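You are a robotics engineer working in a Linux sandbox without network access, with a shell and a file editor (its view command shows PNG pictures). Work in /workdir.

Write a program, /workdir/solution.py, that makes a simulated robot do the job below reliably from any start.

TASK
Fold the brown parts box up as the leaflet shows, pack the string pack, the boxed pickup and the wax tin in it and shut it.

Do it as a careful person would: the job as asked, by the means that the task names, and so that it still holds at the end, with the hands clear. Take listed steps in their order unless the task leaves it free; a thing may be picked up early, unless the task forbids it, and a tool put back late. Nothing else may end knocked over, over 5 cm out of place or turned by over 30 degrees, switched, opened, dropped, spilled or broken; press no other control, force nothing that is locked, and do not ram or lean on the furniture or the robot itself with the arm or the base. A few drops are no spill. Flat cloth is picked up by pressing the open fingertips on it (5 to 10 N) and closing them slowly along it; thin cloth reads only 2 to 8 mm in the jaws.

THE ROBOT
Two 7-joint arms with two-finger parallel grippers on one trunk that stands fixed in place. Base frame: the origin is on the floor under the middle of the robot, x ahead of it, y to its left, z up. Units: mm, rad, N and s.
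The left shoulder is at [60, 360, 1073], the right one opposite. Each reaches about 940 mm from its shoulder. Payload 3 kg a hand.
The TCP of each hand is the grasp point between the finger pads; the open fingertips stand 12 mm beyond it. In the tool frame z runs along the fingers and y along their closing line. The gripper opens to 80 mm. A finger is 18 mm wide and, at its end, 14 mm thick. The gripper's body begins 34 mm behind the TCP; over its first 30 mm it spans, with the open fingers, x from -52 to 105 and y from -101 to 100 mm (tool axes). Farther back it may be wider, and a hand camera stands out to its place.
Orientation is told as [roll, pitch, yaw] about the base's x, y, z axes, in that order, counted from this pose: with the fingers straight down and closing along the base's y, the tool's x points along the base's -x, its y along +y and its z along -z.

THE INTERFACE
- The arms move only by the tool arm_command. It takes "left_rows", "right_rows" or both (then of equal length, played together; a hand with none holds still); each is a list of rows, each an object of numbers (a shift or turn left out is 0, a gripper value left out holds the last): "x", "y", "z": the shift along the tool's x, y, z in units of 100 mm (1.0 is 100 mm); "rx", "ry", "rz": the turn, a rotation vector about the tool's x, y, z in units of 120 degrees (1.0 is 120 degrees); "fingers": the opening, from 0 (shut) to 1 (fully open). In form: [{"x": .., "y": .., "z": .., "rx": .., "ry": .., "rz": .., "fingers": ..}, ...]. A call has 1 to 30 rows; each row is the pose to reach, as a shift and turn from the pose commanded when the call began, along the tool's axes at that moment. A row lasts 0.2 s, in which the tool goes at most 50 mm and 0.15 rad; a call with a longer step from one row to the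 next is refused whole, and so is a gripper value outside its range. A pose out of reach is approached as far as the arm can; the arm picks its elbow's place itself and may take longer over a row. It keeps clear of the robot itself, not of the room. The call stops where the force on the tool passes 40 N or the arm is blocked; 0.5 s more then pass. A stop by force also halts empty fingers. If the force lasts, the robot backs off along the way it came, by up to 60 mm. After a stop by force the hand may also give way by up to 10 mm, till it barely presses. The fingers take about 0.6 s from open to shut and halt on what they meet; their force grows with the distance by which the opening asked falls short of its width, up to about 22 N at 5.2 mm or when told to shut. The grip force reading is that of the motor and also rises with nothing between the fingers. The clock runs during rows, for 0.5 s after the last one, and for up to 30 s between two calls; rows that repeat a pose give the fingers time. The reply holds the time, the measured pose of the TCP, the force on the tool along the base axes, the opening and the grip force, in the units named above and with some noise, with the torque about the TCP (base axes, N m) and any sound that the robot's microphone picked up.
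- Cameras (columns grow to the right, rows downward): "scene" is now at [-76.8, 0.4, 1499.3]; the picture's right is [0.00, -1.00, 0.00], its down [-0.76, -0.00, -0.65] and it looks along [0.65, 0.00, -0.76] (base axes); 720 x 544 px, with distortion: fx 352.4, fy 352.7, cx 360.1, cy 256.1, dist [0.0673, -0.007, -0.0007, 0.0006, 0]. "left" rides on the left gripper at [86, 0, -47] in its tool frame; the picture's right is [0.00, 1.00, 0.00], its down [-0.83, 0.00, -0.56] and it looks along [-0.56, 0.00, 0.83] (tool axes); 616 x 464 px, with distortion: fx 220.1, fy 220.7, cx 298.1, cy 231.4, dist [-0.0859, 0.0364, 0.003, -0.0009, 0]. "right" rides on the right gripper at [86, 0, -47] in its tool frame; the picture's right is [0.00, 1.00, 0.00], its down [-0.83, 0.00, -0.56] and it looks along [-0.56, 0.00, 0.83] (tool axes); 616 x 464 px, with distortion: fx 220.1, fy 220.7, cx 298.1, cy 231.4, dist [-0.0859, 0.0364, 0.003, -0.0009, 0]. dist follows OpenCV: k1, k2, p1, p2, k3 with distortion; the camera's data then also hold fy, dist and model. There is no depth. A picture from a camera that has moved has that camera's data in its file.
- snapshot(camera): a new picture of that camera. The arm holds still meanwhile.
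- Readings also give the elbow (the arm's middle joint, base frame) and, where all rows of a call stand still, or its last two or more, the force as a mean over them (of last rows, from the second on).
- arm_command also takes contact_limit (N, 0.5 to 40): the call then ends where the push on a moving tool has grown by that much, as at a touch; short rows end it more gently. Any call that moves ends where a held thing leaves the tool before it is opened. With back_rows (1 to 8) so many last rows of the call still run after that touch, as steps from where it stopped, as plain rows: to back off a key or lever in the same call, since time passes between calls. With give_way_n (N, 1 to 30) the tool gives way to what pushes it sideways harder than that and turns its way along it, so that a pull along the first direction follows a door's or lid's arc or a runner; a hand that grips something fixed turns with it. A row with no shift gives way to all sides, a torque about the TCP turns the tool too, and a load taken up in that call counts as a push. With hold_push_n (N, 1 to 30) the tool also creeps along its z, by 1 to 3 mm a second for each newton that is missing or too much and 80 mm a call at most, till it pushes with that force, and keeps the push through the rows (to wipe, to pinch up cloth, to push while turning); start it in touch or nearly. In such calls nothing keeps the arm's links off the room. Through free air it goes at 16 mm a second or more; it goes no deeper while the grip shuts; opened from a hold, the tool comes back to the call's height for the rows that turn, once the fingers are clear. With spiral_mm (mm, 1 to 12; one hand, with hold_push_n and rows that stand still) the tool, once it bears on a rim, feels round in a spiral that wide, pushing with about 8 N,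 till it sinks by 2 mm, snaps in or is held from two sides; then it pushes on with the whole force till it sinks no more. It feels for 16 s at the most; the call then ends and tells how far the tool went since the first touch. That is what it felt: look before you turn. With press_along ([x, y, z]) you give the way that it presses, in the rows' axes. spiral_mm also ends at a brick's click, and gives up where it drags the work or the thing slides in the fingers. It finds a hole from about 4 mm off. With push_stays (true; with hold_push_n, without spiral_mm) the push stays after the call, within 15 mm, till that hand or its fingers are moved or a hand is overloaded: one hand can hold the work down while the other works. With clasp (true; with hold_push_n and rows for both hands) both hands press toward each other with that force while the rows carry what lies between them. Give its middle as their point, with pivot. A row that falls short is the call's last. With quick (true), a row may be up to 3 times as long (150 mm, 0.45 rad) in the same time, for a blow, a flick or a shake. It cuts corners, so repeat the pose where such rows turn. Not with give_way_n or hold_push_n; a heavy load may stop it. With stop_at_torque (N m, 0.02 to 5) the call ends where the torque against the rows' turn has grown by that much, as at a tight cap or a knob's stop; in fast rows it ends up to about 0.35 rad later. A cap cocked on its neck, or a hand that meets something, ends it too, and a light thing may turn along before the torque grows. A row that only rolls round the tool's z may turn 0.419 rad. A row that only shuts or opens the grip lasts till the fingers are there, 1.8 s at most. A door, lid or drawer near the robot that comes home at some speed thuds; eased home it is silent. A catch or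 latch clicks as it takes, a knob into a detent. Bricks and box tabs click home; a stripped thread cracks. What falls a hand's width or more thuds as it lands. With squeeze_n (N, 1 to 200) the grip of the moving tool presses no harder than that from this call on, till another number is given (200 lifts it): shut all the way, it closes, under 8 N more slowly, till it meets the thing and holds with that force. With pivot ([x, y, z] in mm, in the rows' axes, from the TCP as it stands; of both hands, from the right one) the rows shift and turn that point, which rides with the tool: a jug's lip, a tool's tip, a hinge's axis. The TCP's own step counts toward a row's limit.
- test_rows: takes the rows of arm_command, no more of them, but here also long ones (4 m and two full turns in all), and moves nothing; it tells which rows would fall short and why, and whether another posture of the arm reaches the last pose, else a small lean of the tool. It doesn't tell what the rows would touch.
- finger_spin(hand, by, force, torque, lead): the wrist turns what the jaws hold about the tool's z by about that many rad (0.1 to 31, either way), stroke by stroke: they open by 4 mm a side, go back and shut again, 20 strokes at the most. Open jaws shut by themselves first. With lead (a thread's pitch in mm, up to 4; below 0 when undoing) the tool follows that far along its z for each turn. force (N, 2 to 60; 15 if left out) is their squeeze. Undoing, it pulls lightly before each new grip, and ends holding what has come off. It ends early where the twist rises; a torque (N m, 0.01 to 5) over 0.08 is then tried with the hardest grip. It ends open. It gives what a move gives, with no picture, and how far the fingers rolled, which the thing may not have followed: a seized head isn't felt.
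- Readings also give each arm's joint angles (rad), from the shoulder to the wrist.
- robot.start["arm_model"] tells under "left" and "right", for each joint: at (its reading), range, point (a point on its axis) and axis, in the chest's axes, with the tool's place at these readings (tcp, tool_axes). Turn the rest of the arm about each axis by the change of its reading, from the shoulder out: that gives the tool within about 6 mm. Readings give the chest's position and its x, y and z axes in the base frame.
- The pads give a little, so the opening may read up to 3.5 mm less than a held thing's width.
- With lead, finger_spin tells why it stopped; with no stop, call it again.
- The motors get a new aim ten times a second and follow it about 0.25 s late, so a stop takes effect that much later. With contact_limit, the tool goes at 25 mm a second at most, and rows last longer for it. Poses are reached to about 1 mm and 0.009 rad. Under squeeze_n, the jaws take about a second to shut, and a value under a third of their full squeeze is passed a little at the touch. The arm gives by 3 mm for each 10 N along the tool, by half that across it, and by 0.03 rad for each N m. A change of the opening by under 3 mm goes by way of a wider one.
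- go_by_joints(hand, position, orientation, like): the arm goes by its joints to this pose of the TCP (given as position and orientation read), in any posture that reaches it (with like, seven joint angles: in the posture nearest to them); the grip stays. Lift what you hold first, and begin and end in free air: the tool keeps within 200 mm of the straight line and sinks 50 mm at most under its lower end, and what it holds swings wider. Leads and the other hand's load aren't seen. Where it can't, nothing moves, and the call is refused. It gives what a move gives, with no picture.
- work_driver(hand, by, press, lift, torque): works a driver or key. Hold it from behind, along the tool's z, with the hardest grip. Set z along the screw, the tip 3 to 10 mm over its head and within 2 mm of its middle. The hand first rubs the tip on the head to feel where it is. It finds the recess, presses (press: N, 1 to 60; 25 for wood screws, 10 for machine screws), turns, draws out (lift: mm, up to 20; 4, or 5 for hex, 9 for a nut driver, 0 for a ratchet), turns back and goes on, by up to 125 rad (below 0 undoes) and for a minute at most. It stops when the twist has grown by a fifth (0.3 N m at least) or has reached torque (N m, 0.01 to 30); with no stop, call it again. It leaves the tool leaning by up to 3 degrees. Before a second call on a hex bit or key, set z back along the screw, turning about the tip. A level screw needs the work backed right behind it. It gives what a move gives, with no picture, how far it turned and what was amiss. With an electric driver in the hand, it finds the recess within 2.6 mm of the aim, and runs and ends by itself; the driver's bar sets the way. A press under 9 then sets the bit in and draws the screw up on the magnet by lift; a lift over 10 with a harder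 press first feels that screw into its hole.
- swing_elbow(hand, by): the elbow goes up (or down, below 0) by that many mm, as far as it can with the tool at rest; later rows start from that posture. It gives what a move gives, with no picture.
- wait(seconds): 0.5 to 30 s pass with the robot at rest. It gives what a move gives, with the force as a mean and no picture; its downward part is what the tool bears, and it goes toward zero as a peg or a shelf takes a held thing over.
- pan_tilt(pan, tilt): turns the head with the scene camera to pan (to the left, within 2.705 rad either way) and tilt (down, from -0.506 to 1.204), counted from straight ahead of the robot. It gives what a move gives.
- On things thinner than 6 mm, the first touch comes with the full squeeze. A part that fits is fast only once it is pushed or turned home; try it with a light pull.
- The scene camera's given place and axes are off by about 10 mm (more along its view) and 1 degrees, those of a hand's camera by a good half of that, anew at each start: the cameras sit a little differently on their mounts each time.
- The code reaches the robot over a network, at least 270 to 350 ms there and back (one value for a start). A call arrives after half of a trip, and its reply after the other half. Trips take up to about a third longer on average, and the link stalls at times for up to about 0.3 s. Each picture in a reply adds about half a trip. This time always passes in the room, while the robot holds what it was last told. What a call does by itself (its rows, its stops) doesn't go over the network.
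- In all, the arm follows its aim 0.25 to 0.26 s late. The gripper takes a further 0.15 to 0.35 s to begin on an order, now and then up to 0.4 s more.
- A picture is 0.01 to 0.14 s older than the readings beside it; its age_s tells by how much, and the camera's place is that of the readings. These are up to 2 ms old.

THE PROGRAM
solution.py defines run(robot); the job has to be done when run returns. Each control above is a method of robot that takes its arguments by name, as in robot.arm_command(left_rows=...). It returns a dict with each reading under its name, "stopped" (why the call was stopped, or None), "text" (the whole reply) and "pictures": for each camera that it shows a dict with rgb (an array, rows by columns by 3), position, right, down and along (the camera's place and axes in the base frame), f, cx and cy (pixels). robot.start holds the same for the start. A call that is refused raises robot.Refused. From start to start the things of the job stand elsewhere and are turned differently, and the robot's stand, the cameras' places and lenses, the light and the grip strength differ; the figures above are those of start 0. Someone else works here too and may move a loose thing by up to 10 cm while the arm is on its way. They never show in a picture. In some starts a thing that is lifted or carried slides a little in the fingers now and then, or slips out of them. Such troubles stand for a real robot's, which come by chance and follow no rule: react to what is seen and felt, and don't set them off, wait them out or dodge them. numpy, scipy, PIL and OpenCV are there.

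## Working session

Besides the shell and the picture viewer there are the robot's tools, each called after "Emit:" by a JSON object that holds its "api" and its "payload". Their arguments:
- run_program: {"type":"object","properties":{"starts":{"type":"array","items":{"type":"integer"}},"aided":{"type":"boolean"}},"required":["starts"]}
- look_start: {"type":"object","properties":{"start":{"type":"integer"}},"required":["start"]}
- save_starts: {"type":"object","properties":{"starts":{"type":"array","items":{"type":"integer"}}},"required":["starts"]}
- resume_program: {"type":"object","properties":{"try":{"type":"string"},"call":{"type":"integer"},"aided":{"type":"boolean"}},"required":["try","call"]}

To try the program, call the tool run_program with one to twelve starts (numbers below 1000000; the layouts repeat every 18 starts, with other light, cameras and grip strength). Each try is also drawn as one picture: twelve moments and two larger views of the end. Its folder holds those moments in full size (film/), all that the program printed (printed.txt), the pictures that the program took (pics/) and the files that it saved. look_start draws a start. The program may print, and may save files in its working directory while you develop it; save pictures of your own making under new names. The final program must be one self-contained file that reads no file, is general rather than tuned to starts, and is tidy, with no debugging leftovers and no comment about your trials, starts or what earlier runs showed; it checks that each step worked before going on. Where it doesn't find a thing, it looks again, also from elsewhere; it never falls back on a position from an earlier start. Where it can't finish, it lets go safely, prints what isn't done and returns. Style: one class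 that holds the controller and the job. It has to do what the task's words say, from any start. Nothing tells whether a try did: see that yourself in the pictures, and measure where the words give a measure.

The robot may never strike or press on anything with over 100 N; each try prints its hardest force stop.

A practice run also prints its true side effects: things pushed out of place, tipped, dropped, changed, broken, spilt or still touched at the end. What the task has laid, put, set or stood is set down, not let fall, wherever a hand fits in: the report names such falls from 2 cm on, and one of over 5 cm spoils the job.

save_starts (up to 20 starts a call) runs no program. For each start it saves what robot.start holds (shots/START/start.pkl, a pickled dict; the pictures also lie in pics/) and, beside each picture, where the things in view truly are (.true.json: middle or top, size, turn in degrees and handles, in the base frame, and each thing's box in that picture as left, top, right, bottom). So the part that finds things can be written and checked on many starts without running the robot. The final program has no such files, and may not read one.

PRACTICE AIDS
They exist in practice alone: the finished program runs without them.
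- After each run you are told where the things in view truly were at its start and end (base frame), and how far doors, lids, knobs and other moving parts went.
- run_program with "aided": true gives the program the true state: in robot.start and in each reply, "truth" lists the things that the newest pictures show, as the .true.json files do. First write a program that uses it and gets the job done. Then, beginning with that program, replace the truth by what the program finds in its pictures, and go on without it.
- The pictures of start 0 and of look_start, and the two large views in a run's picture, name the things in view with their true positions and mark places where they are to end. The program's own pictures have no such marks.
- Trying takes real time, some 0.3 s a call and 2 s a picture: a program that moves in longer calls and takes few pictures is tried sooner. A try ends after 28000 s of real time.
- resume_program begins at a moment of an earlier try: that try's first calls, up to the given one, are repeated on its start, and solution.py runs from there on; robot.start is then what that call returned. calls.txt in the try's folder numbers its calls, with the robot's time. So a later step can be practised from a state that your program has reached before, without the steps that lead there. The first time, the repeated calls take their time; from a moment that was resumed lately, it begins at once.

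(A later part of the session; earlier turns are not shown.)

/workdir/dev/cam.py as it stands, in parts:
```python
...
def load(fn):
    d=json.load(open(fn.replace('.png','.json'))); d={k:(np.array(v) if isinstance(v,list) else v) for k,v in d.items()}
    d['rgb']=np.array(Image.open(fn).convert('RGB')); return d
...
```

```bash
cd /workdir; cat dev/base1.py
```

```text
import numpy as np, time, pickle
from scipy.spatial.transform import Rotation as Rot
R0=np.diag([-1.,1,-1]); rad=np.radians; A=lambda *a: np.array(a,float); Z=A(0,0,1)
np.set_printoptions(precision=1,suppress=True,linewidth=200)
TIP=12.4
def rpy(r,p,y): return Rot.from_euler('xyz',[r,p,y]).as_matrix()@R0
def rot(ax,deg): return Rot.from_euler(ax,deg,degrees=True).as_matrix()
def sin(a): return np.sin(rad(a))
def cos(a): return np.cos(rad(a))
def O(yaw=0,tu=0,tv=0): return Rot.from_rotvec(rad([-tv,tu,0])).as_matrix()@rot('z',yaw)@R0
def unO(R,h):
    b=-R[:,2]; n=np.hypot(*b[:2]); t=np.degrees(np.arctan2(n,b[2]))*b[:2]/max(n,1e-9)
    M=Rot.from_rotvec(rad([-t[1],t[0],0])).as_matrix().T@R@R0; y=np.degrees(np.arctan2(M[1,0],M[0,0]))
    m=-60 if h=='left' else 60
    return A((y-m+180)%360-180+m,*t)
SH={'left side':'Ls','right side':'Rs','left front ear':'LFe','right front ear':'RFe','left back ear':'LBe','right back ear':'RBe','front wall':'F','wall top':'T','inner wall':'I','back wall':'B','lid':'Lid','left lid wing':'Lw','right lid wing':'Rw','lid flap':'Fl'}
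def f0(v): return '['+' '.join(f'{x:.0f}' for x in v)+']'
def f1(v): return '['+' '.join(f'{x:.1f}' for x in v)+']'
AM0={'left': {'at': [0.08657, 0.04451, 0.02583, 2.16142, -0.0014, 0.93567, 0.11362], 'range': [[-2.86234, 2.86234], [-1.72788, 1.72788], [-2.86234, 2.86234], [0.10472, 3.03687], [-2.86234, 2.86234], [-0.57596, 3.12414], [-3.64774, 2.07694]], 'point': [[60.0, 360.0, 0.0], [60.0, 360.0, 0.0], [74.0, 358.8, 315.7], [155.9, 349.5, 312.0], [511.7, 309.2, 150.6], [511.7, 309.2, 150.6], [599.1, 299.3, 43.6]], 'axis': [[0.0, 0.0, -1.0], [0.0864, 0.9963, 0.0], [-0.0443, 0.0038, -0.999], [0.112, 0.9937, -0.0011], [-0.7999, 0.0909, 0.5932], [0.1129, 0.9936, 0.0], [0.0, 0.0, 1.0]], 'slides': [False, False, False, False, False, False, False], 'tcp': [599.1, 299.3, -56.4], 'tool_axes': [[-1.0, -0.0004, 0.0], [-0.0004, 1.0, 0.0], [0.0, 0.0, -1.0]]}, 'right': {'at': [0.0761, -0.09983, 0.07802, 2.38901, 0.0103, 0.85224, 0.14643], 'range': [[-2.86234, 2.86234], [-1.72788, 1.72788], [-2.86234, 2.86234], [0.10472, 3.03687], [-2.86234, 2.86234], [-0.57596, 3.12414], [-3.64774, 2.07694]], 'point': [[60.0, -360.0, 0.0], [60.0, -360.0, 0.0], [28.6, -362.4, 314.4], [109.7, -349.8, 322.6], [449.2, -298.7, 131.9], [449.2, -298.7, 131.9], [536.3, -285.8, 24.9]], 'axis': [[0.0, 0.0, 1.0], [-0.0759, 0.9971, 0.0], [-0.0994, -0.0076, 0.995], [-0.153, 0.9882, -0.0078], [0.7446, 0.1101, -0.6583], [-0.1462, 0.9893, 0.0], [0.0, 0.0, -1.0]], 'slides': [False, False, False, False, False, False, False], 'tcp': [536.3, -285.8, -75.1], 'tool_axes': [[-1.0, -0.0004, 0.0], [-0.0004, 1.0, 0.0], [0.0, 0.0, -1.0]]}}
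class Stop(Exception): pass
class C:
    def __init__(s,robot):
        s.r=robot; s.last=robot.start; s.T={}; s.n=0; s.seen={}
        if 'left_position' not in s.last: s.wait()
        s.cmd={}
        for h in ('left','right'): s.sync(h)
        s.take(s.last); s.frame()
    def take(s,r):
        t=r.get('truth'); s.now={}
        for x in t or []: s.T[x['name']]=x; s.now[x['name']]=x
        for k in ('left','right'):
            for e in ('front','back'):
                x=s.now.get(f'brown parts box {k} {e} ear'); n=f'brown parts box {k} side'
                if x and n not in s.now and hasattr(s,'B'):
                    a=s.B.T@np.array(x['axis']); a*=np.sign(a[2]); s.now[n]={'now':np.degrees(np.arctan2(a[2],a[0]*(1 if k=='right' else -1)))}
    def frame(s):
        b=s.T.get('brown parts box'); y=b['yaw']
        ax=[np.degrees(np.arctan2(x['axis'][1],x['axis'][0])) for n,x in s.now.items() if 'axis' in x and n[16:] in('left side','right side','front wall','back wall','lid','wall top','inner wall','lid flap')]
        if ax: y=(y+y+np.mean([(a-y+45)%90-45 for a in ax]))/2
        s.o=np.array([*b['centre'][:2],740.]); s.B=rot('z',y)
    def ang(s,all=False):
        b=s.now.get('brown parts box')
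        o=f"box{f0(s.B.T@(np.array(b['centre'])-s.o))}y{b['yaw']:.0f}t{b['tilt']} " if b else ''
        for k,v in SH.items():
            x=s.now.get('brown parts box '+k)
            if x and (all or abs(x['now']-s.seen.get(k,0))>1.5): o+=f"{v}={x['now']:.0f} "; s.seen[k]=x['now']
        return o
    def log(s,tag,*hs,all=False):
        o=f"#{s.n} {tag} "
        for h in hs: o+=f"{h[0].upper()}{f0(s.tip(h))} F{f1(s.force(h))} "
        print(o+s.ang(all))
    def force(s,h): return s.B.T@np.array(s.last[h+'_contact_force'])
    def snap(s,c):
        r=s.r.snapshot(camera=c); s.n+=1; s.take(r); return r['pictures'][c]
    def meas(s,h): return np.array(s.last[h+'_position'],float), rpy(*s.last[h+'_orientation'])
    def tip(s,h,cmd=False):
        p,R=s.cmd[h] if cmd else s.meas(h); return s.B.T@(p+R[:,2]*TIP-s.o)
    def ori(s,h): return unO(s.B.T@s.cmd[h][1],h)
    def path(s,h,pts,g=None,step=45,hold=0,**k):
        """pts: (tip[, (yaw,tu,tv)[, opening]]) in the box frame"""
        P=[]; q0=s.tip(h,1); o0=s.ori(h); g0=g
        for w in pts:
            if not isinstance(w,tuple): w=(w,)
            q=np.array(w[0],float); o=o0 if len(w)<2 or w[1] is None else np.array(w[1],float); g1=w[2] if len(w)>2 else g0
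            if g0 is None: g0=g1
            n=int(max(1,np.ceil(np.linalg.norm(q-q0)/step),np.ceil((abs(o-o0)[0]+np.linalg.norm((o-o0)[1:]))/8)))
            for i in range(1,n+1):
                R=s.B@O(*(o0+(o-o0)*i/n)); P.append((s.o+s.B@(q0+(q-q0)*i/n)-TIP*R[:,2],R,None if g1 is None else g0+(g1-g0)*i/n))
            q0,o0,g0=q,o,g1
        P+= [P[-1]]*hold
        pa=k.pop('press_along',None)
        while P:
            p0,Ra=s.cmd[h]; rows=[]; n=0
            if pa is not None: k['press_along']=[float(x) for x in Ra.T@s.B@np.array(pa,float)]
            for p,R,gg in P[:30]:
                b=Rot.from_matrix(Ra.T@R).as_rotvec()
                if np.linalg.norm(b)>2.0: break
                row=dict(zip(['x','y','z','rx','ry','rz'],map(float,[*(Ra.T@(p-p0)/100),*(b/rad(120))])))
                if gg is not None: row['fingers']=float(gg/80)
                rows.append(row); n+=1
            s.last=s.r.arm_command(**{h+'_rows':rows},**k); s.n+=1; s.take(s.last)
            for l in s.last['text'].split('\n'):
                if not l.startswith(('t:','left_','right_','chest','head','left joints','right joints','stops so')) and 'changed by as much' not in l: print(f'   !#{s.n}',l[:260])
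            if s.last['stopped'] and 'held thing left' in s.last['stopped']:
                s.sync(h); P=P[int(np.argmin([np.linalg.norm(p[0]-s.cmd[h][0]) for p in P[:n]])):]; continue
            if s.last['stopped'] or 'hold_push_n' in k or 'give_way_n' in k:
                s.sync(h)
                if s.last['stopped'] and 'changed by as much' not in s.last['stopped']: raise Stop
                if s.last['stopped']: break
            else:
                s.cmd[h]=P[n-1][:2]
                e=s.tip(h)-s.tip(h,1)
                if 'out of reach' in s.last['text']: print(f'   !#{s.n} short',h,f0(e),f0(s.tip(h)),f1(s.last[h+'_joint angles'])); s.sync(h); raise Stop
            P=P[n:]
        return s.last
    def sync(s,h):
        p,R=s.meas(h); f=R.T@np.array(s.last[h+'_contact_force'])
        s.cmd[h]=(p-R@(f*[.15,.15,.3]),R)
    def go(s,h,q,o=None,**k): return s.path(h,[(q,o)],**k)
    def by(s,h,d,o=None,**k): return s.go(h,s.tip(h,1)+d,o,**k)
    def fine(s,h,q,o=None,**k):
        s.go(h,q,o,hold=1,**k); o=s.ori(h)
        s.cmd[h]=s.meas(h); return s.go(h,q,o,hold=1)
    def wait(s,t=.5): s.last=s.r.wait(seconds=t); s.n+=1; s.take(s.last)
    def fk(s,h,q):
        m=AM0[h]; R=np.eye(3); t=A(0,0,1073); P=[];Ax=[]
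        for a,p,d in zip(np.array(m['axis']),np.array(m['point']),q-np.array(m['at'])):
            P.append(R@p+t); Ax.append(R@a); r=Rot.from_rotvec(a*d).as_matrix(); t=t+R@(p-r@p); R=R@r
        t=R@m['tcp']+t
        return t,R@np.array(m['tool_axes']).T,np.r_[np.cross(Ax,t-np.array(P)).T/300,np.array(Ax).T]
    def solve(s,h,p,R,want=.4):
        q=A(0,.3,want,2.1,0,.8,0); p0,Ra,_=s.fk(h,q); o0=unO(Ra,h); o=unO(R,h)
        for w in list(np.linspace(0,1,12))+[1]*8:
            for _ in range(2):
                t,Rt,J=s.fk(h,q); J[:,2]=0; e=np.r_[(p0+(p-p0)*w-t)/300,Rot.from_matrix(O(*(o0+(o-o0)*w))@Rt.T).as_rotvec()]
                q+=J.T@np.linalg.solve(J@J.T+1e-3*np.eye(6),e)
        return q
    def posture(s,h,want=.4):
        q0=np.array(s.last[h+'_joint angles']); q=s.solve(h,*s.cmd[h],want)
        if abs(q-q0).max()<.5: return
        p,R=s.cmd[h]
        s.last=s.r.go_by_joints(hand=h,position=p.tolist(),orientation=Rot.from_matrix(R@R0).as_euler('xyz').tolist(),like=q.tolist()); s.n+=1; s.take(s.last)
        if abs(s.last[h+'_joint angles']-q).max()>.15 or s.last['stopped']: print('  posture',f1(q0),f1(q),f1(s.last[h+'_joint angles']),s.last['stopped'])
    def travel(s,h,q,o,z=110,g=0):
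        t=s.tip(h,1); q=A(*q)
        s.path(h,[A(t[0],t[1],max(z,t[2]))]); s.path(h,[(A(q[0],q[1],max(z,q[2])),o)],g=g)
        s.posture(h)
        if q[2]<z: s.fine(h,q,o)
    def park(s,h,o=None):
        sg=1 if h=='left' else -1
        s.travel(h,[-20,sg*260,200],s.ori(h)*[1,0,0] if o is None else o,z=110)
    def hold(s,h,q,o,g=0,f=25):
        s.travel(h,[*q,14],o,g=g)
        s.go(h,[*q,-3],contact_limit=4,step=2)
        s.by(h,0*Z,hold=6,hold_push_n=f,push_stays=True,press_along=-Z)
    def release(s,h):
        s.sync(h); s.by(h,Z*15,step=5)
    def corner(s,o,n,g=0):
        """offset from the tip's middle to its part that lies farthest along n"""
        R=O(*o); return R[:,0]*8.5*np.clip(20*R[:,0]@n,-1,1)+R[:,1]*(13.5+g/2)*np.clip(20*R[:,1]@n,-1,1)
    def edge_lift(s,h,H,d,L,o,top=78):
        H=A(*H,0); d=A(*d,0); q=H-d*(L+4)-s.corner(o,d-Z)
        s.travel(h,q+8*Z,o)
        s.go(h,q-3*Z,contact_limit=2,step=1.2)
        s.by(h,0*Z,hold=9,hold_push_n=12,press_along=d); s.log('push',h)
        q=s.tip(h,1); r=L-3
        s.path(h,[q+d*r*(1-cos(a))+Z*r*sin(a) for a in np.linspace(0,top,7)[1:]]); s.log('arc',h)
        s.by(h,-d*(r*(1-cos(top))+8)+3*Z,step=12); s.log('off')
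    def fold(s,h,H,d,L,o,o2,top,r=27,t=2):
        H=A(*H,0); d=A(*d,0); o=A(*o); o2=A(*o2)
        s.fine(h,H-d*(L+2)+3*Z-s.corner(o,d-Z),o)
        pts=[(H+d*(-L*cos(a)-1.5*sin(a))+Z*max(3,L*sin(a)-(L-r))-s.corner(o,d-Z),o) for a in (30,45,60,75,90)]
        for a in np.linspace(90,top,7)[1:]:
            oo=o+(o2-o)*min(1,(a-90)/30)
            pts.append((H+d*(-r*cos(a)-1.5*sin(a))+Z*(1.5+r*sin(a)-1.5*cos(a))-s.corner(oo,d-Z),oo))
        s.path(h,pts,step=6); s.wait(t); s.log('fold',h)
        s.path(h,[(H+Z*(r+8),o2),(H-d*25+Z*(r+8),o),(H-d*35+Z*70,o)],step=12); s.log('set')
```

```bash
cd /workdir; cat dev/t1.py
```

```text
def sides(c):
    c.park('right',(0,0,0))
    c.travel('left',[0,50,230],(0,-25,0)); c.snap('left'); c.frame()
    c.hold('left',[50,40],(0,20,18))
    c.edge_lift('right',[-81.5,35],[1,0],49.5,(0,0,-15)); c.frame()
    c.fold('right',[-81.5,-40],[1,0],49.5,(0,0,-18),(0,-10,-20),150)
    c.park('right'); c.release('left'); c.park('left'); c.frame()
    c.hold('right',[-42,-20],(0,0,-18)); c.log('hold','right')
    c.edge_lift('left',[81.5,-20],[-1,0],49.5,(-180,0,18)); c.frame()
    c.fold('left',[81.5,40],[-1,0],49.5,(-180,0,18),(-180,10,20),150,t=20)
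    c.park('left'); c.release('right'); c.park('right'); c.frame(); c.log('sides',all=True)
def ear(c,h,su,sv,top=145,r=41,z=14):
    H=A(su*81.5,sv*68.3,z); pts=[]
    def P(a,back=0,up=0):
        e=A(-su*sin(a),sv*cos(a),0); n=A(su*cos(a),sv*sin(a),0)
        yaw=-sv*(a if su<0 else 180-a); lean=5*np.clip((90-a)/45,0,1)
        return (H+e*(r-3*a/145)+n*(10+back)+up*Z,(yaw,*(lean*n[:2])))
    c.travel(h,*P(0,20))
    c.path(h,[P(a) for a in np.linspace(0,top,20)],step=12,hold=5); c.log('ear',h)
    c.path(h,[P(a) for a in np.linspace(top,75,5)[1:]]+[P(72,3,55)],step=15); c.log('set')
def ears(c):
    c.hold('left',[0,180],(-90,0,5),g=80,f=15); c.frame()
    for su in(-1,1): ear(c,'right',su,-1)
    c.park('right',(90,0,0)); c.release('left'); c.park('left'); c.snap('right')
    c.hold('right',[0,-160],(90,0,-5),g=80,f=15); c.frame()
    for su in(-1,1): ear(c,'left',su,1)
    c.park('left',(-90,0,0)); c.release('right'); c.park('right'); c.log('ears',all=True)
    c.travel('left',[0,50,130],(-90,0,0),g=80); c.snap('left'); c.log('ears',all=True)
def chain(F,I,r):
    """point on the inner wall's outer face"""
    return A(0,-71.7-55.7*cos(F)-r*cos(F+I)-1.5*sin(F+I),1.5+55.7*sin(F)+r*sin(F+I)-1.5*cos(F+I))
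def front0(c):
    h='right'
    c.hold('left',[0,45],(-90,0,0)); c.log('hold','left'); c.frame()
    c.travel(h,[0,-190,110],(90,0,0)); c.snap('right')
    c.edge_lift(h,[0,-124],[0,1],50,(90,0,0)); c.frame()
def front1(c,r=10):
    h='right'; o=(90,0,-10); V=c.corner(o,A(0,1,-1))
    c.fine(h,[0,-186,4],o)
    c.path(h,[A(0,-167,4)-V,A(0,-140,6)-V,chain(8,72,r-2)-V],step=6); c.log('up',h)
    for F in (20,30,50,70,85):
        c.path(h,[chain(a,62,r)-V for a in (F-5,F)],step=8); c.log('F',h)
    c.path(h,[chain(60,50,r)-V,chain(35,50,r)-V,chain(35,50,r)-V+A(0,-10,40)],step=12); c.log('set',all=True)
def front2a(c):
    h='right'; o=(0,0,-35)
    c.park(h,(0,0,0)); c.release('left'); c.hold('left',[0,150],(-90,0,8),g=80,f=20); c.frame()
    g=40; V=c.corner(o,A(0,1,0),g)
    c.travel(h,chain(30,40,35)-V,o,g=g); c.log('start',h,all=True)
def front2(c,r=30):
    h='right'; o=(0,0,-35); g=40; V=c.corner(o,A(0,1,0),g)
    for F,I,rr in ((50,40,35),(70,48,37),(86,57,42)):
        c.path(h,[chain(F,I,rr)-V],step=8); c.log('F',h)
    for a,ro,vo in ((-15,35,-78),(0,30,-78),(20,20,-78),(40,10,-78),(55,5,-77),(70,0,-76),(80,0,-75),(90,0,-74)):
        o=(0,0,-ro); w=max(0,sin(a))
        q=chain(87,93+a,r)+A(0,6.9*w,-5*w); g=(q[1]-vo)/cos(ro)
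        c.path(h,[(q-A(0,cos(ro),sin(ro))*g/2,o,g)],hold=3); c.log(f'roll {a} g={c.last["right_grip_width"]:.1f}/{g:.1f} f={c.last["right_gripper_force"]:.1f}',h)
    c.by(h,0*Z,g=0,hold=5); c.log(f'pinch g={c.last["right_grip_width"]:.1f} f={c.last["right_gripper_force"]:.1f}',h); c.snap('right')
    c.by(h,0*Z,g=40,hold=5); c.log('open',h,all=True); c.snap('right')
def det(c,tag,h='right'):
    a={v:c.now.get('brown parts box '+k,{'now':np.nan})['now'] for k,v in SH.items()}
    F,T,I=a['F'],a['T'],a['I']
    v=-71.7-48.8*cos(F)-6.9*cos(F+T)-49.6*cos(F+T+I); z=1.5+48.8*sin(F)+6.9*sin(F+T)+49.6*sin(F+T+I)
    print(f"#{c.n} {tag} {f1(c.tip(h))} F{f0(c.force(h))} g={c.last[h+'_grip_width']:.1f}/{c.last[h+'_gripper_force']:.0f} S={a['Ls']:.1f},{a['Rs']:.1f} FTI={F},{T},{I} tab {v:.1f},{z:.1f}")
def crease(c,h,H,d,L,o,o2,top,t=2):
    H=A(*H,0); d=A(*d,0); o=A(*o); o2=A(*o2); r=25
    c.fine(h,H-d*(L+2)+3*Z-c.corner(o,d-Z),o)
    pts=[(H+d*(-L*cos(a)-1.5*sin(a))+Z*max(3,L*sin(a)-(L-r))-c.corner(o,d-Z),o) for a in (30,45,60,75,90)]
    def P(a):
        oo=o+(o2-o)*np.clip((a-90)/30,0,1); rr=r+(L-4-r)*np.clip((a-90)/60,0,1)
        return (H+d*(-rr*cos(a)-1.5*sin(a))+Z*(1.5+rr*sin(a)-1.5*cos(a))-c.corner(oo,d-Z),oo)
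    c.path(h,pts+[P(a) for a in np.linspace(90,top,8)[1:]],step=6); c.wait(t); c.log('fold',h)
    c.path(h,[P(a) for a in np.linspace(top,70,7)[1:]]+[(H-d*35+Z*70,o)],step=12); c.log('set')
def wings(c):
    c.release('left'); c.park('right',(0,0,0)); c.park('left',(0,0,0)); c.snap('left'); c.frame(); c.log('start',all=True)
    c.hold('left',[52,230],(0,25,18))
    c.edge_lift('right',[-77,205],[1,0],41,(0,0,-12)); c.frame()
    crease(c,'right',[-77,205],[1,0],41,(0,0,-12),(0,-5,-12),168)
    c.by('right',Z*60); c.release('left'); c.travel('left',[100,330,150],(-180,0,18)); c.frame()
    c.hold('right',[-45,205],(0,-5,-12)); c.log('hold','right')
    c.edge_lift('left',[77,205],[-1,0],41,(-180,0,18)); c.frame()
    crease(c,'left',[77,205],[-1,0],41,(-180,0,18),(-180,8,18),168)
    c.travel('left',[0,340,130],(-90,0,0)); c.release('right'); c.frame()
def flap(c):
    c.hold('right',[0,132],(90,0,0)); c.log('hold','right')
    c.edge_lift('left',[0,253.5],[0,-1],40,(-90,0,0)); c.frame()
    crease(c,'left',[0,253.5],[0,-1],40,(-90,0,0),(-90,0,0),91,t=.5)
    c.travel('left',[0,340,130],(-90,0,0)); c.release('right'); c.park('right'); c.snap('scene'); c.log('end',all=True)
def back(c):
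    h='left'; c.frame()
    c.travel(h,[0,-68.3,70],(0,0,0),g=30); c.snap(h); c.frame(); c.fine(h,[0,-68.3,22])
    c.by(h,0*Z,g=0,hold=5); c.log('pinch',h)
    P=lambda a,dz=0:(A(0,71.8-140.1*cos(a)+20.5*sin(a),1.5+dz+140.1*sin(a)+20.5*cos(a)),(0,0,a))
    for a in (30,60,80,90):
        c.path(h,[P(b,1) for b in np.arange(c.ori(h)[2],a+.1,5)],step=15); c.log('tilt',h)
    c.wait(3)
    c.path(h,[P(b,1) for b in np.linspace(90,0,16)],step=20); c.log('down',h)
    c.by(h,0*Z,g=30,hold=5); c.by(h,60*Z); c.snap('scene'); c.log('end',all=True)
def lidpt(B,L,r): return A(0,71.8+48.9*cos(B)+r*cos(B+L)+1.5*sin(B+L),1.5+48.9*sin(B)+r*sin(B+L)-1.5*cos(B+L))
def earpinch(c,h='right'):
    c.by('right',80*Z); c.release('left'); c.hold('left',[0,215],(-90,0,8),g=80,f=20); c.snap('left'); c.frame()
    for su in (-1,1):
        o=(90,0,0); c.travel(h,[su*69.5,102,12],o,g=36); c.snap(h); c.frame()
        c.go(h,[su*69.5,40,12],step=10); c.log('sweep',h)
        c.path(h,[(A(su*72,40,12),o,24),(A(su*77.5,40,12),o,11)],step=1,hold=6,g=36); det(c,'pinch'); c.log('pinch',h)
        c.by(h,0*Z,g=36,hold=3); c.path(h,[A(su*69.5,40,12),A(su*69.5,90,12),A(su*69.5,90,70)],step=15); c.snap(h); c.log('set')
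def lidP(c,B,L,r,ro,g=70):
    o=(0,0,ro); return (lidpt(B,L,r)-c.corner(o,A(0,-1,1),g),o,g)
def shut(c):
    h='left'; c.frame(); P=lambda *a:lidP(c,*a)
    c.travel(h,[0,290,170],(0,0,55),z=210,g=0); c.fine(h,*P(30,0,140,55,0)[:2])
    o=(90,0,-35); V=c.corner(o,A(0,1,0)); c.travel('right',A(0,-90,46)-V,o); c.snap('right'); c.frame(); c.go('right',A(0,-74.5,46)-V); c.log('stop','right')
    for w in ((42,0,122,55,0),(70,3,110,55,0),(88,8,90,55,70),(88,25,78,55),(88,40,72,55),(88,48,70,52),(88,56,70,46)):
        c.path(h,[P(*w)],step=12); c.snap('right'); c.log(f'lid {w[:2]}',h)
def lidQ(L,r=60):
    ro=min(55,100-L); q=lidpt(90,L,r); g=min(76,(75-q[1])/cos(ro)) if L>40 else 76
    return (q+A(0,cos(ro),-sin(ro))*g/2,(0,0,ro),g)
def flappt(L,F,r):
    a=90+L+F; return A(0,71.8+132.8*cos(90+L)+r*cos(a)+1.5*sin(a),50.4+132.8*sin(90+L)+r*sin(a)-1.5*cos(a))
def shut1(c):
    h='left'; c.frame()
    for L in (25,45,57,66):
        c.path(h,[lidQ(L)],step=12); c.snap('right'); c.log(f'lid {L}',h)
def shut2(c):
    h='left'; o=(90,0,-35); V=c.corner(o,A(0,1,0))
    c.path('right',[A(0,-120,46)-V,A(0,-120,100)-V,flappt(66,35,33)-V]); c.log('ready',all=True)
    for F in (70,85,100):
        c.path('right',[flappt(66,a,33)-V for a in (F-15,F)],step=6); c.log('tuck','right','left')
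    c.path('right',[flappt(70,100,28)-V],step=6); c.log('tuck','right','left')
    for L in (72,78):
        c.path(h,[lidQ(L)[:2]],step=12); c.snap('right'); c.log('lid',h,'right')
    c.by('right',A(0,-40,10))
    for L in (85,92,95):
        c.path(h,[lidQ(L)],step=12); c.snap('right'); c.log('lid',h)
    c.wait(2); c.by(h,A(0,6,6)); c.by(h,130*Z); c.snap('right'); c.log('end',all=True); c.wait(30); c.snap('right'); c.log('end',all=True)
def test_pack(c):
    h='right'; c.park('left'); 
    for n,w,at,push in (('string pack',54,(0,0),-24),('boxed pickup',46,(0,30),0),('wax tin',50,(0,0),0)):
        c.snap('scene'); c.frame(); t=c.T[n]; q=c.B.T@(A(*t['centre'])-c.o); y=(t['yaw']-2+60)%180-60 if w!=50 else 0
        c.travel(h,[q[0],q[1],5],(y,0,0),g=80); c.by(h,0*Z,g=0,hold=6); c.by(h,Z*20); c.wait(5); f1_=c.force(h)
        c.by(h,-Z*20); c.by(h,0*Z,g=80,hold=5); c.by(h,Z*2); c.wait(5); print(n,'weight',np.round(c.force(h)-f1_,2).tolist())
        if not push: continue
        c.by(h,-Z*2); c.by(h,0*Z,g=0,hold=6); c.travel(h,[*at,8.5],(0,0,0),g=None); c.log('placed',h); c.by(h,0*Z,g=w+6,hold=5)
        c.travel(h,[0,40,8],(90,0,0),g=10); c.snap(h); c.log('push',h); print(c.B.T@(A(*c.T[n]['centre'])-c.o))
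        c.by(h,A(0,-30,0),step=4); c.snap(h); c.log('pushed',h); print(c.B.T@(A(*c.T[n]['centre'])-c.o)); c.park(h)
```

```bash
cd /workdir; cat dev/mk.sh dev/model.py dev/cam.py; diff runs/026_start3/solution.py solution.py | head -120
```

```text
#!/bin/bash
# usage: mk.sh "python statements"
cd /workdir; cat dev/base1.py dev/t1.py > solution.py
cat >> solution.py <<EE
def run(robot):
    c=C(robot)
    try: $1
    except Stop: c.log('STOP','left','right',all=True)
EE
import pickle,json,numpy as np
from base1 import *
AM=pickle.load(open('/workdir/shots/0/start.pkl','rb'))['arm_model']
LAY=[(541,-18,-22),(636,81,18),(503,-6,36),(488,-1,-3),(473,-51,-14),(510,81,21),(476,-234,1),(432,134,16),(594,-37,31),(648,-5,-6),(611,-101,-13),(457,-107,-11),(538,61,18),(543,172,26),(563,-55,21),(607,101,3),(569,88,12),(482,0,13)]
def rv(a,t):
    K=np.array([[0,-a[2],a[1]],[a[2],0,-a[0]],[-a[1],a[0],0]]); return np.eye(3)+np.sin(t)*K+(1-np.cos(t))*K@K
M={h:{k:np.array(v,float) for k,v in AM[h].items()} for h in AM}
def fk(h,q):
    m=M[h]; R=np.eye(3); t=A(0,0,1073); P=[];Ax=[]
    for i in range(7):
        a=m['axis'][i]/np.linalg.norm(m['axis'][i]); p=m['point'][i]; P.append(R@p+t); Ax.append(R@a)
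        r=rv(a,q[i]-m['at'][i]); t=t+R@(p-r@p); R=R@r
    return R@m['tcp']+t,R@m['tool_axes'].T,np.array(P),np.array(Ax)
HOME=A(0,0,0,2.2,0,.94,0)
def ik1(h,p,R,q,it=12):
    lo,hi=M[h]['range'].T
    for k in range(it):
        t,Rt,P,Ax=fk(h,q); e=np.r_[(p-t)/300,Rot.from_matrix(R@Rt.T).as_rotvec()]
        if np.linalg.norm(e)<2e-3 and k>1: break
        J=np.r_[np.cross(Ax,t-P).T/300,Ax.T]; w=np.ones(7)
        for _ in range(2):
            Jw=J*w; Ji=Jw.T@np.linalg.inv(Jw@Jw.T+1e-3*np.eye(6))
            d=Ji@e+(np.eye(7)-Ji@Jw)@((HOME-q)*A(1,1,1,0,.3,0,0)*w)*.1*(k<2)
            bad=(q+d<lo)|(q+d>hi)
            if not bad.any(): break
            w=np.where(bad,.05,1)
        q=np.clip(q+d*min(1,.4/abs(d).max()),lo,hi)
    return q,np.linalg.norm(e)
def ik(h,lay,tip,o):
    q=HOME.copy(); p0=fk(h,q)[0]; B=rot('z',lay[2]); R=B@O(*o); p=A(lay[0],lay[1],740)+B@A(*tip)-TIP*R[:,2]
    for s in np.linspace(0,1,7)[1:]: q,e=ik1(h,p0+(p-p0)*s,rot('z',lay[2]*s)@O(*(A(*o)*s)),q,4 if s<1 else 30)
    return q,e
def line(a,b,r1,r2,n): return [(*(a+(b-a)*s),r1+(r2-r1)*s) for s in np.linspace(0,1,n)]
HAND=np.array(line(A(0,-80,-56),A(0,80,-56),22,22,9)+line(A(0,-70,-85),A(0,70,-85),31,31,7)+line(A(86,0,-55),A(30,0,-90),22,18,4)+line(A(0,0,0),A(0,0,-30),14,20,3)+[(-32,0,-75,20)])
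def spheres(h,q):
    t,R,P,Ax=fk(h,q); W=P[4]; f=Ax[4]*np.sign(Ax[4]@(W-P[3])); s=Ax[5]*(1 if h=='right' else -1); z=R[:,2]
    S=line(P[0],P[2],62,60,5)+line(P[3]-45*Ax[3],P[3]+45*Ax[3],62,62,2)+line(W-330*f,W-210*f,58,56,4)+line(W-190*f+35*s,W-70*f+85*s,45,32,4)+line(W-10*f+80*s,W,46,50,4)+line(t-225*z,t-135*z,47,47,5)
    H=np.c_[HAND[:,:3]@R.T+t,HAND[:,3]]
    return np.r_[np.array(S),H]
def clear(qa,qb):
    a=spheres('left',qa); b=spheres('right',qb)
    return (np.linalg.norm(a[:,None,:3]-b[None,:,:3],axis=2)-a[:,None,3]-b[None,:,3]).min()
def ev(name,L,R,lays=LAY):
    o=[]
    for lay in lays:
        l=L(lay) if callable(L) else L; r=R(lay) if callable(R) else R
        qa,ea=ik('left',lay,*l); qb,eb=ik('right',lay,*r)
        fl=''
        for h,q,e in(('left',qa,ea),('right',qb,eb)):
            m=np.minimum(q-M[h]['range'][:,0],M[h]['range'][:,1]-q)
            if e>.01: fl+=h[0].upper()+'!'
            elif m.min()<.12: fl+=h[0]+str(m.argmin()+1)
            elif q[3]<.7: fl+=h[0]+'~'
        o.append(f'{clear(qa,qb):.0f}{fl}')
    print(name,' '.join(o))
import json,numpy as np,cv2
from PIL import Image
def load(fn):
    d=json.load(open(fn.replace('.png','.json'))); d={k:(np.array(v) if isinstance(v,list) else v) for k,v in d.items()}
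    d['rgb']=np.array(Image.open(fn).convert('RGB')); return d
def proj(c,P):
    P=np.asarray(P,float); q=(P-c['position'])@np.array([c['right'],c['down'],c['along']]).T
    x=q[...,0]/q[...,2]; y=q[...,1]/q[...,2]; k1,k2,p1,p2,k3=c['dist']; r2=x*x+y*y
    k=1+k1*r2+k2*r2**2+k3*r2**3
    u=x*k+2*p1*x*y+p2*(r2+2*x*x); v=y*k+p1*(r2+2*y*y)+2*p2*x*y
    return np.stack([u*c['f']+c['cx'],v*c['fy']+c['cy']],-1)
216,257d215
< def test_over(c):
<     c.hold('left',[50,40],(0,20,18)); h='right'; o=(0,0,-18); H=A(-81.5,-40,0); d=A(1,0,0); c.snap('right')
<     P=lambda a,r:H+d*(-r*cos(a)-1.5*sin(a))+Z*(1.5+r*sin(a)-1.5*cos(a))-c.corner(o,d-Z)
<     c.travel(h,P(90,30)-d*25,o); c.snap('right'); c.log('start',all=True)
<     for top in (155,165,172,176):
<         c.path(h,[P(a,r) for a,r in zip(np.linspace(90,top,7),np.linspace(30,44,7))],step=8,hold=3); c.log('fold',h)
<         c.path(h,[P(a,r) for a,r in zip(np.linspace(top,90,7),np.linspace(44,30,7))]+[P(90,30)-d*25],step=8,hold=3); c.log('set',h)
<     c.wait(30); c.log('later',all=True);c.wait(30); c.log('later',all=True)
< def test_roll(c,r=30):
<     h='right'; o=(0,0,-35); g=40; V=c.corner(o,A(0,1,0),g)
<     for F,I,rr in ((50,40,35),(70,48,37),(78,60,42)):
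<         c.path(h,[chain(F,I,rr)-V],step=8); c.log('F',h)
<     def P(a,ro,vo):
<         o=(0,0,-ro); w=max(0,sin(a))
<         q=chain(80,100+a,r)+A(0,6.9*w,-5*w); g=(q[1]-vo)/cos(ro)
<         return (q-A(0,cos(ro),sin(ro))*g/2,o,g)
<     for a,ro,vo in ((-20,35,-86),(-10,35,-86),(0,30,-86)):
<         c.path(h,[P(a,ro,vo)],hold=3); c.log(f'roll {a}',h)
<     for k in range(4):
<         q=c.tip(h,1)-2*Z
<         c.path(h,[q+A(0,-4,0),q+A(0,4,0)]*6+[q],step=4); c.log('dither',h)
< def test_roll2(c,r=30):
<     h='right'
<     for a,ro,vo in ((20,20,-80),(40,10,-78),(55,5,-77),(70,0,-76),(80,0,-75),(90,0,-74)):
<         o=(0,0,-ro); w=max(0,sin(a))
<         q=chain(87,93+a,r)+A(0,6.9*w,-5*w); g=(q[1]-vo)/cos(ro)
<         c.path(h,[(q-A(0,cos(ro),sin(ro))*g/2,o,g)],hold=3); c.log(f'roll {a} g={c.last["right_grip_width"]:.1f}/{g:.1f} f={c.last["right_gripper_force"]:.1f}',h)
<     c.by(h,0*Z,g=0,hold=5); c.log(f'pinch g={c.last["right_grip_width"]:.1f} f={c.last["right_gripper_force"]:.1f}',h); c.snap('right')
<     c.by(h,0*Z,g=14,hold=5); c.log('loose',h)
<     for z in (14,11,9,7,5):
<         q=c.tip(h,1); q[2]=z
<         c.path(h,[q],step=3,hold=2); c.log('palm',h)
<         if c.force(h)[2]>22: break
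<     c.by(h,15*Z,g=40,hold=5); c.log('open',h,all=True); c.snap('right')
< def test_roll3(c,r=30):
<     h='right'
<     c.by(h,0*Z,g=11,hold=5); c.log(f'pinch g={c.last["right_grip_width"]:.1f} f={c.last["right_gripper_force"]:.1f}',h,all=True)
<     for f in (10,20,30):
<         c.by(h,0*Z,hold=10,hold_push_n=f); c.log('palm',h)
<     c.by(h,0*Z,g=0,hold=5); c.log(f'pinch g={c.last["right_grip_width"]:.1f} f={c.last["right_gripper_force"]:.1f}',h)
<     c.by(h,0*Z,g=30,hold=5); c.log('open',h)
<     c.by(h,60*Z,g=40,hold=5); c.log('open',h,all=True); c.snap('right')
263,309c221,301
< def test_roll4(c):
<     h='right'
<     c.by(h,0*Z,g=20,hold=5); det(c,'loose')
<     c.release('left'); c.go('left',[0,150,75]); c.fine('left',[0,77,58],(-90,0,10),g=80)
<     c.go('left',[0,77,40],contact_limit=5,step=2); c.log('ears','left')
<     c.by('left',0*Z,hold=8,hold_push_n=15,push_stays=True,press_along=-Z); c.log('ears','left'); det(c,'held')
<     c.by(h,0*Z,g=11,hold=5); det(c,'pinch')
<     for f in (15,25):
<         c.by(h,0*Z,hold=8,hold_push_n=f); det(c,'palm')
<     for sq in (3,6,10,20):
<         c.by(h,0*Z,g=0,hold=6,squeeze_n=sq); det(c,'sq')
<         c.by(h,0*Z,hold=8,hold_push_n=25); det(c,'palm')
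<     c.by(h,0*Z,g=30,hold=5); det(c,'open')
< def test_roll5(c):
<     h='right'; c.frame()
<     c.go(h,[0,-68.5,15],g=30,hold=2); det(c,'up')
<     c.by(h,0*Z,g=0,hold=8,squeeze_n=6); det(c,'sq')
<     for f in (8,15,25,30):
<         c.by(h,0*Z,hold=8,hold_push_n=f); det(c,'palm')
<     for sq in (12,20):
<         c.by(h,0*Z,g=0,hold=6,squeeze_n=sq); det(c,'sq')
<         c.by(h,0*Z,hold=8,hold_push_n=30); det(c,'palm')
<     c.by(h,0*Z,g=30,hold=5); det(c,'open')
<     c.by(h,10*Z,hold=5); det(c,'open')
< def test_roll5(c):
<     h='right'; c.frame()
<     c.go(h,[0,-68.5,13],g=30,hold=2); det(c,'up')
<     c.by(h,0*Z,g=7.5,hold=6); det(c,'sq')
<     for f in (12,20,26,30):
<         c.by(h,0*Z,hold=8,hold_push_n=f,give_way_n=3); det(c,'palm')
<     for dv in (-1,2,-1):
<         c.by(h,A(0,dv,-.7),hold=3); det(c,'wig')
<     c.by(h,0*Z,g=30,hold=5); det(c,'open')
<     c.by(h,10*Z,hold=5); det(c,'open')
< def test_roll5(c):
<     h='right'; c.frame()
<     c.go(h,[0,-57.5,13],g=34,hold=2); det(c,'up')
<     for f in (12,20,26,30):
<         c.by(h,0*Z,hold=8,hold_push_n=f,give_way_n=3); det(c,'palm')
<     c.frame(); c.go(h,[0,-57.5,12],hold=2); det(c,'up')
<     for g in (26,19,13,8):
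<         c.go(h,[0,-73.5+max(g,10)/2,12],g=g,hold=4); det(c,'sq')
<     for f in (20,30):
<         c.by(h,0*Z,hold=8,hold_push_n=f,give_way_n=3); det(c,'palm')
<     c.by(h,0*Z,g=13,hold=10,hold_push_n=30,give_way_n=3); det(c,'open')
<     c.by(h,0*Z,hold=8,hold_push_n=30,give_way_n=3); det(c,'palm')
<     c.by(h,10*Z,g=30,hold=5); det(c,'open')
---
> def crease(c,h,H,d,L,o,o2,top,t=2):
>     H=A(*H,0); d=A(*d,0); o=A(*o); o2=A(*o2); r=25
>     c.fine(h,H-d*(L+2)+3*Z-c.corner(o,d-Z),o)
>     pts=[(H+d*(-L*cos(a)-1.5*sin(a))+Z*max(3,L*sin(a)-(L-r))-c.corner(o,d-Z),o) for a in (30,45,60,75,90)]
>     def P(a):
>         oo=o+(o2-o)*np.clip((a-90)/30,0,1); rr=r+(L-4-r)*np.clip((a-90)/60,0,1)
>         return (H+d*(-rr*cos(a)-1.5*sin(a))+Z*(1.5+rr*sin(a)-1.5*cos(a))-c.corner(oo,d-Z),oo)
>     c.path(h,pts+[P(a) for a in np.linspace(90,top,8)[1:]],step=6); c.wait(t); c.log('fold',h)
>     c.path(h,[P(a) for a in np.linspace(top,70,7)[1:]]+[(H-d*35+Z*70,o)],step=12); c.log('set')
> def wings(c):
>     c.release('left'); c.park('right',(0,0,0)); c.park('left',(0,0,0)); c.snap('left'); c.frame(); c.log('start',all=True)
>     c.hold('left',[52,230],(0,25,18))
>     c.edge_lift('right',[-77,205],[1,0],41,(0,0,-12)); c.frame()
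>     crease(c,'right',[-77,205],[1,0],41,(0,0,-12),(0,-5,-12),168)
>     c.by('right',Z*60); c.release('left'); c.travel('left',[100,330,150],(-180,0,18)); c.frame()
>     c.hold('right',[-45,205],(0,-5,-12)); c.log('hold','right')
>     c.edge_lift('left',[77,205],[-1,0],41,(-180,0,18)); c.frame()
>     crease(c,'left',[77,205],[-1,0],41,(-180,0,18),(-180,8,18),168)
>     c.travel('left',[0,340,130],(-90,0,0)); c.release('right'); c.frame()
> def flap(c):
>     c.hold('right',[0,132],(90,0,0)); c.log('hold','right')
>     c.edge_lift('left',[0,253.5],[0,-1],40,(-90,0,0)); c.frame()
>     crease(c,'left',[0,253.5],[0,-1],40,(-90,0,0),(-90,0,0),91,t=.5)
>     c.travel('left',[0,340,130],(-90,0,0)); c.release('right'); c.park('right'); c.snap('scene'); c.log('end',all=True)
> def back(c):
>     h='left'; c.frame()
>     c.travel(h,[0,-68.3,70],(0,0,0),g=30); c.snap(h); c.frame(); c.fine(h,[0,-68.3,22])
>     c.by(h,0*Z,g=0,hold=5); c.log('pinch',h)
```

View /workdir/start0/pics/000_scene.png

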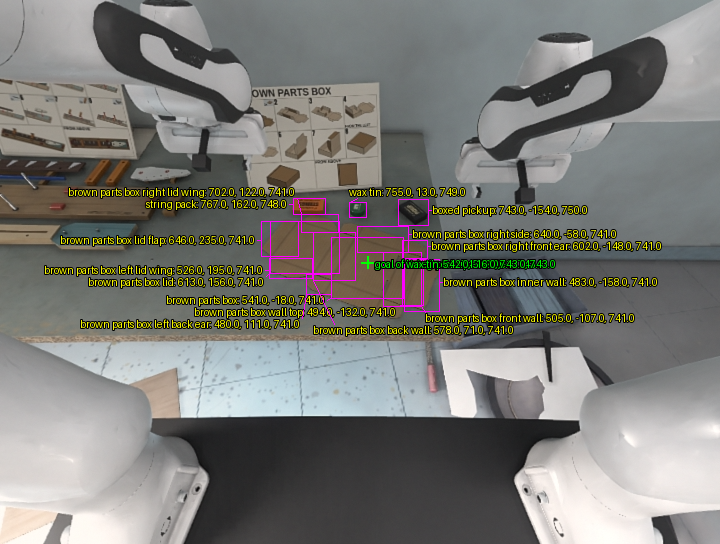

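View /workdir/runs/002_start3/pics/026_right.png

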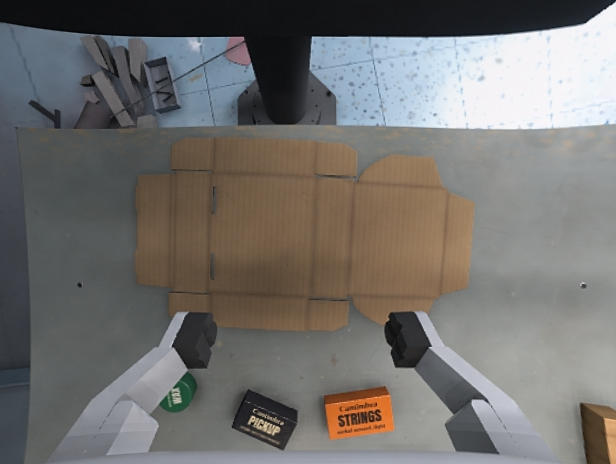

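```bash
cd /workdir; ls runs/030_start3 runs/030_start3/film runs/032_start3; ls runs/030_start3/pics | tail -20; nproc; free -g; python3 -c "
import json
print(json.dumps(json.load(open('shots/3/pics/000_scene.true.json')),indent=0)[:200])
" ; ls shots/3 shots/3/pics
```

```text
runs/030_start3:
calls.txt
film
film.png
pics
printed.txt
solution.py

runs/030_start3/film:
00_458s.png
01_483s.png
02_512s.png
03_541s.png
04_571s.png
05_603s.png
06_603s.png
07_636s.png
08_670s.png
09_683s.png
10_717s.png
11_717s.png

runs/032_start3:
calls.txt
film
film.png
pics
printed.txt
solution.py
270_left.json
270_left.png
276_right.json
276_right.png
281_right.json
281_right.png
286_right.json
286_right.png
292_right.json
292_right.png
299_left.json
299_left.png
377_scene.json
377_scene.png
382_left.json
382_left.png
394_scene.json
394_scene.png
2
               total        used        free      shared  buff/cache   available
Mem:               3           0           3           0           0           3
Swap:              0           0           0
{
"time_s": 0.0,
"things": [
{
"name": "brown parts box",
"centre": [
488.0,
-1.0,
741.0
],
"size": [
163.0,
143.0,
3.0
],
"yaw": -3.0,
"tilt": 0,
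"foot_top_z": [
740.0,
743.0
],
"box": [
360,
240,
42
shots/3:
pics
start.pkl

shots/3/pics:
000_left.json
000_left.png
000_left.true.json
000_right.json
000_right.png
000_right.true.json
000_scene.json
000_scene.png
000_scene.true.json
```

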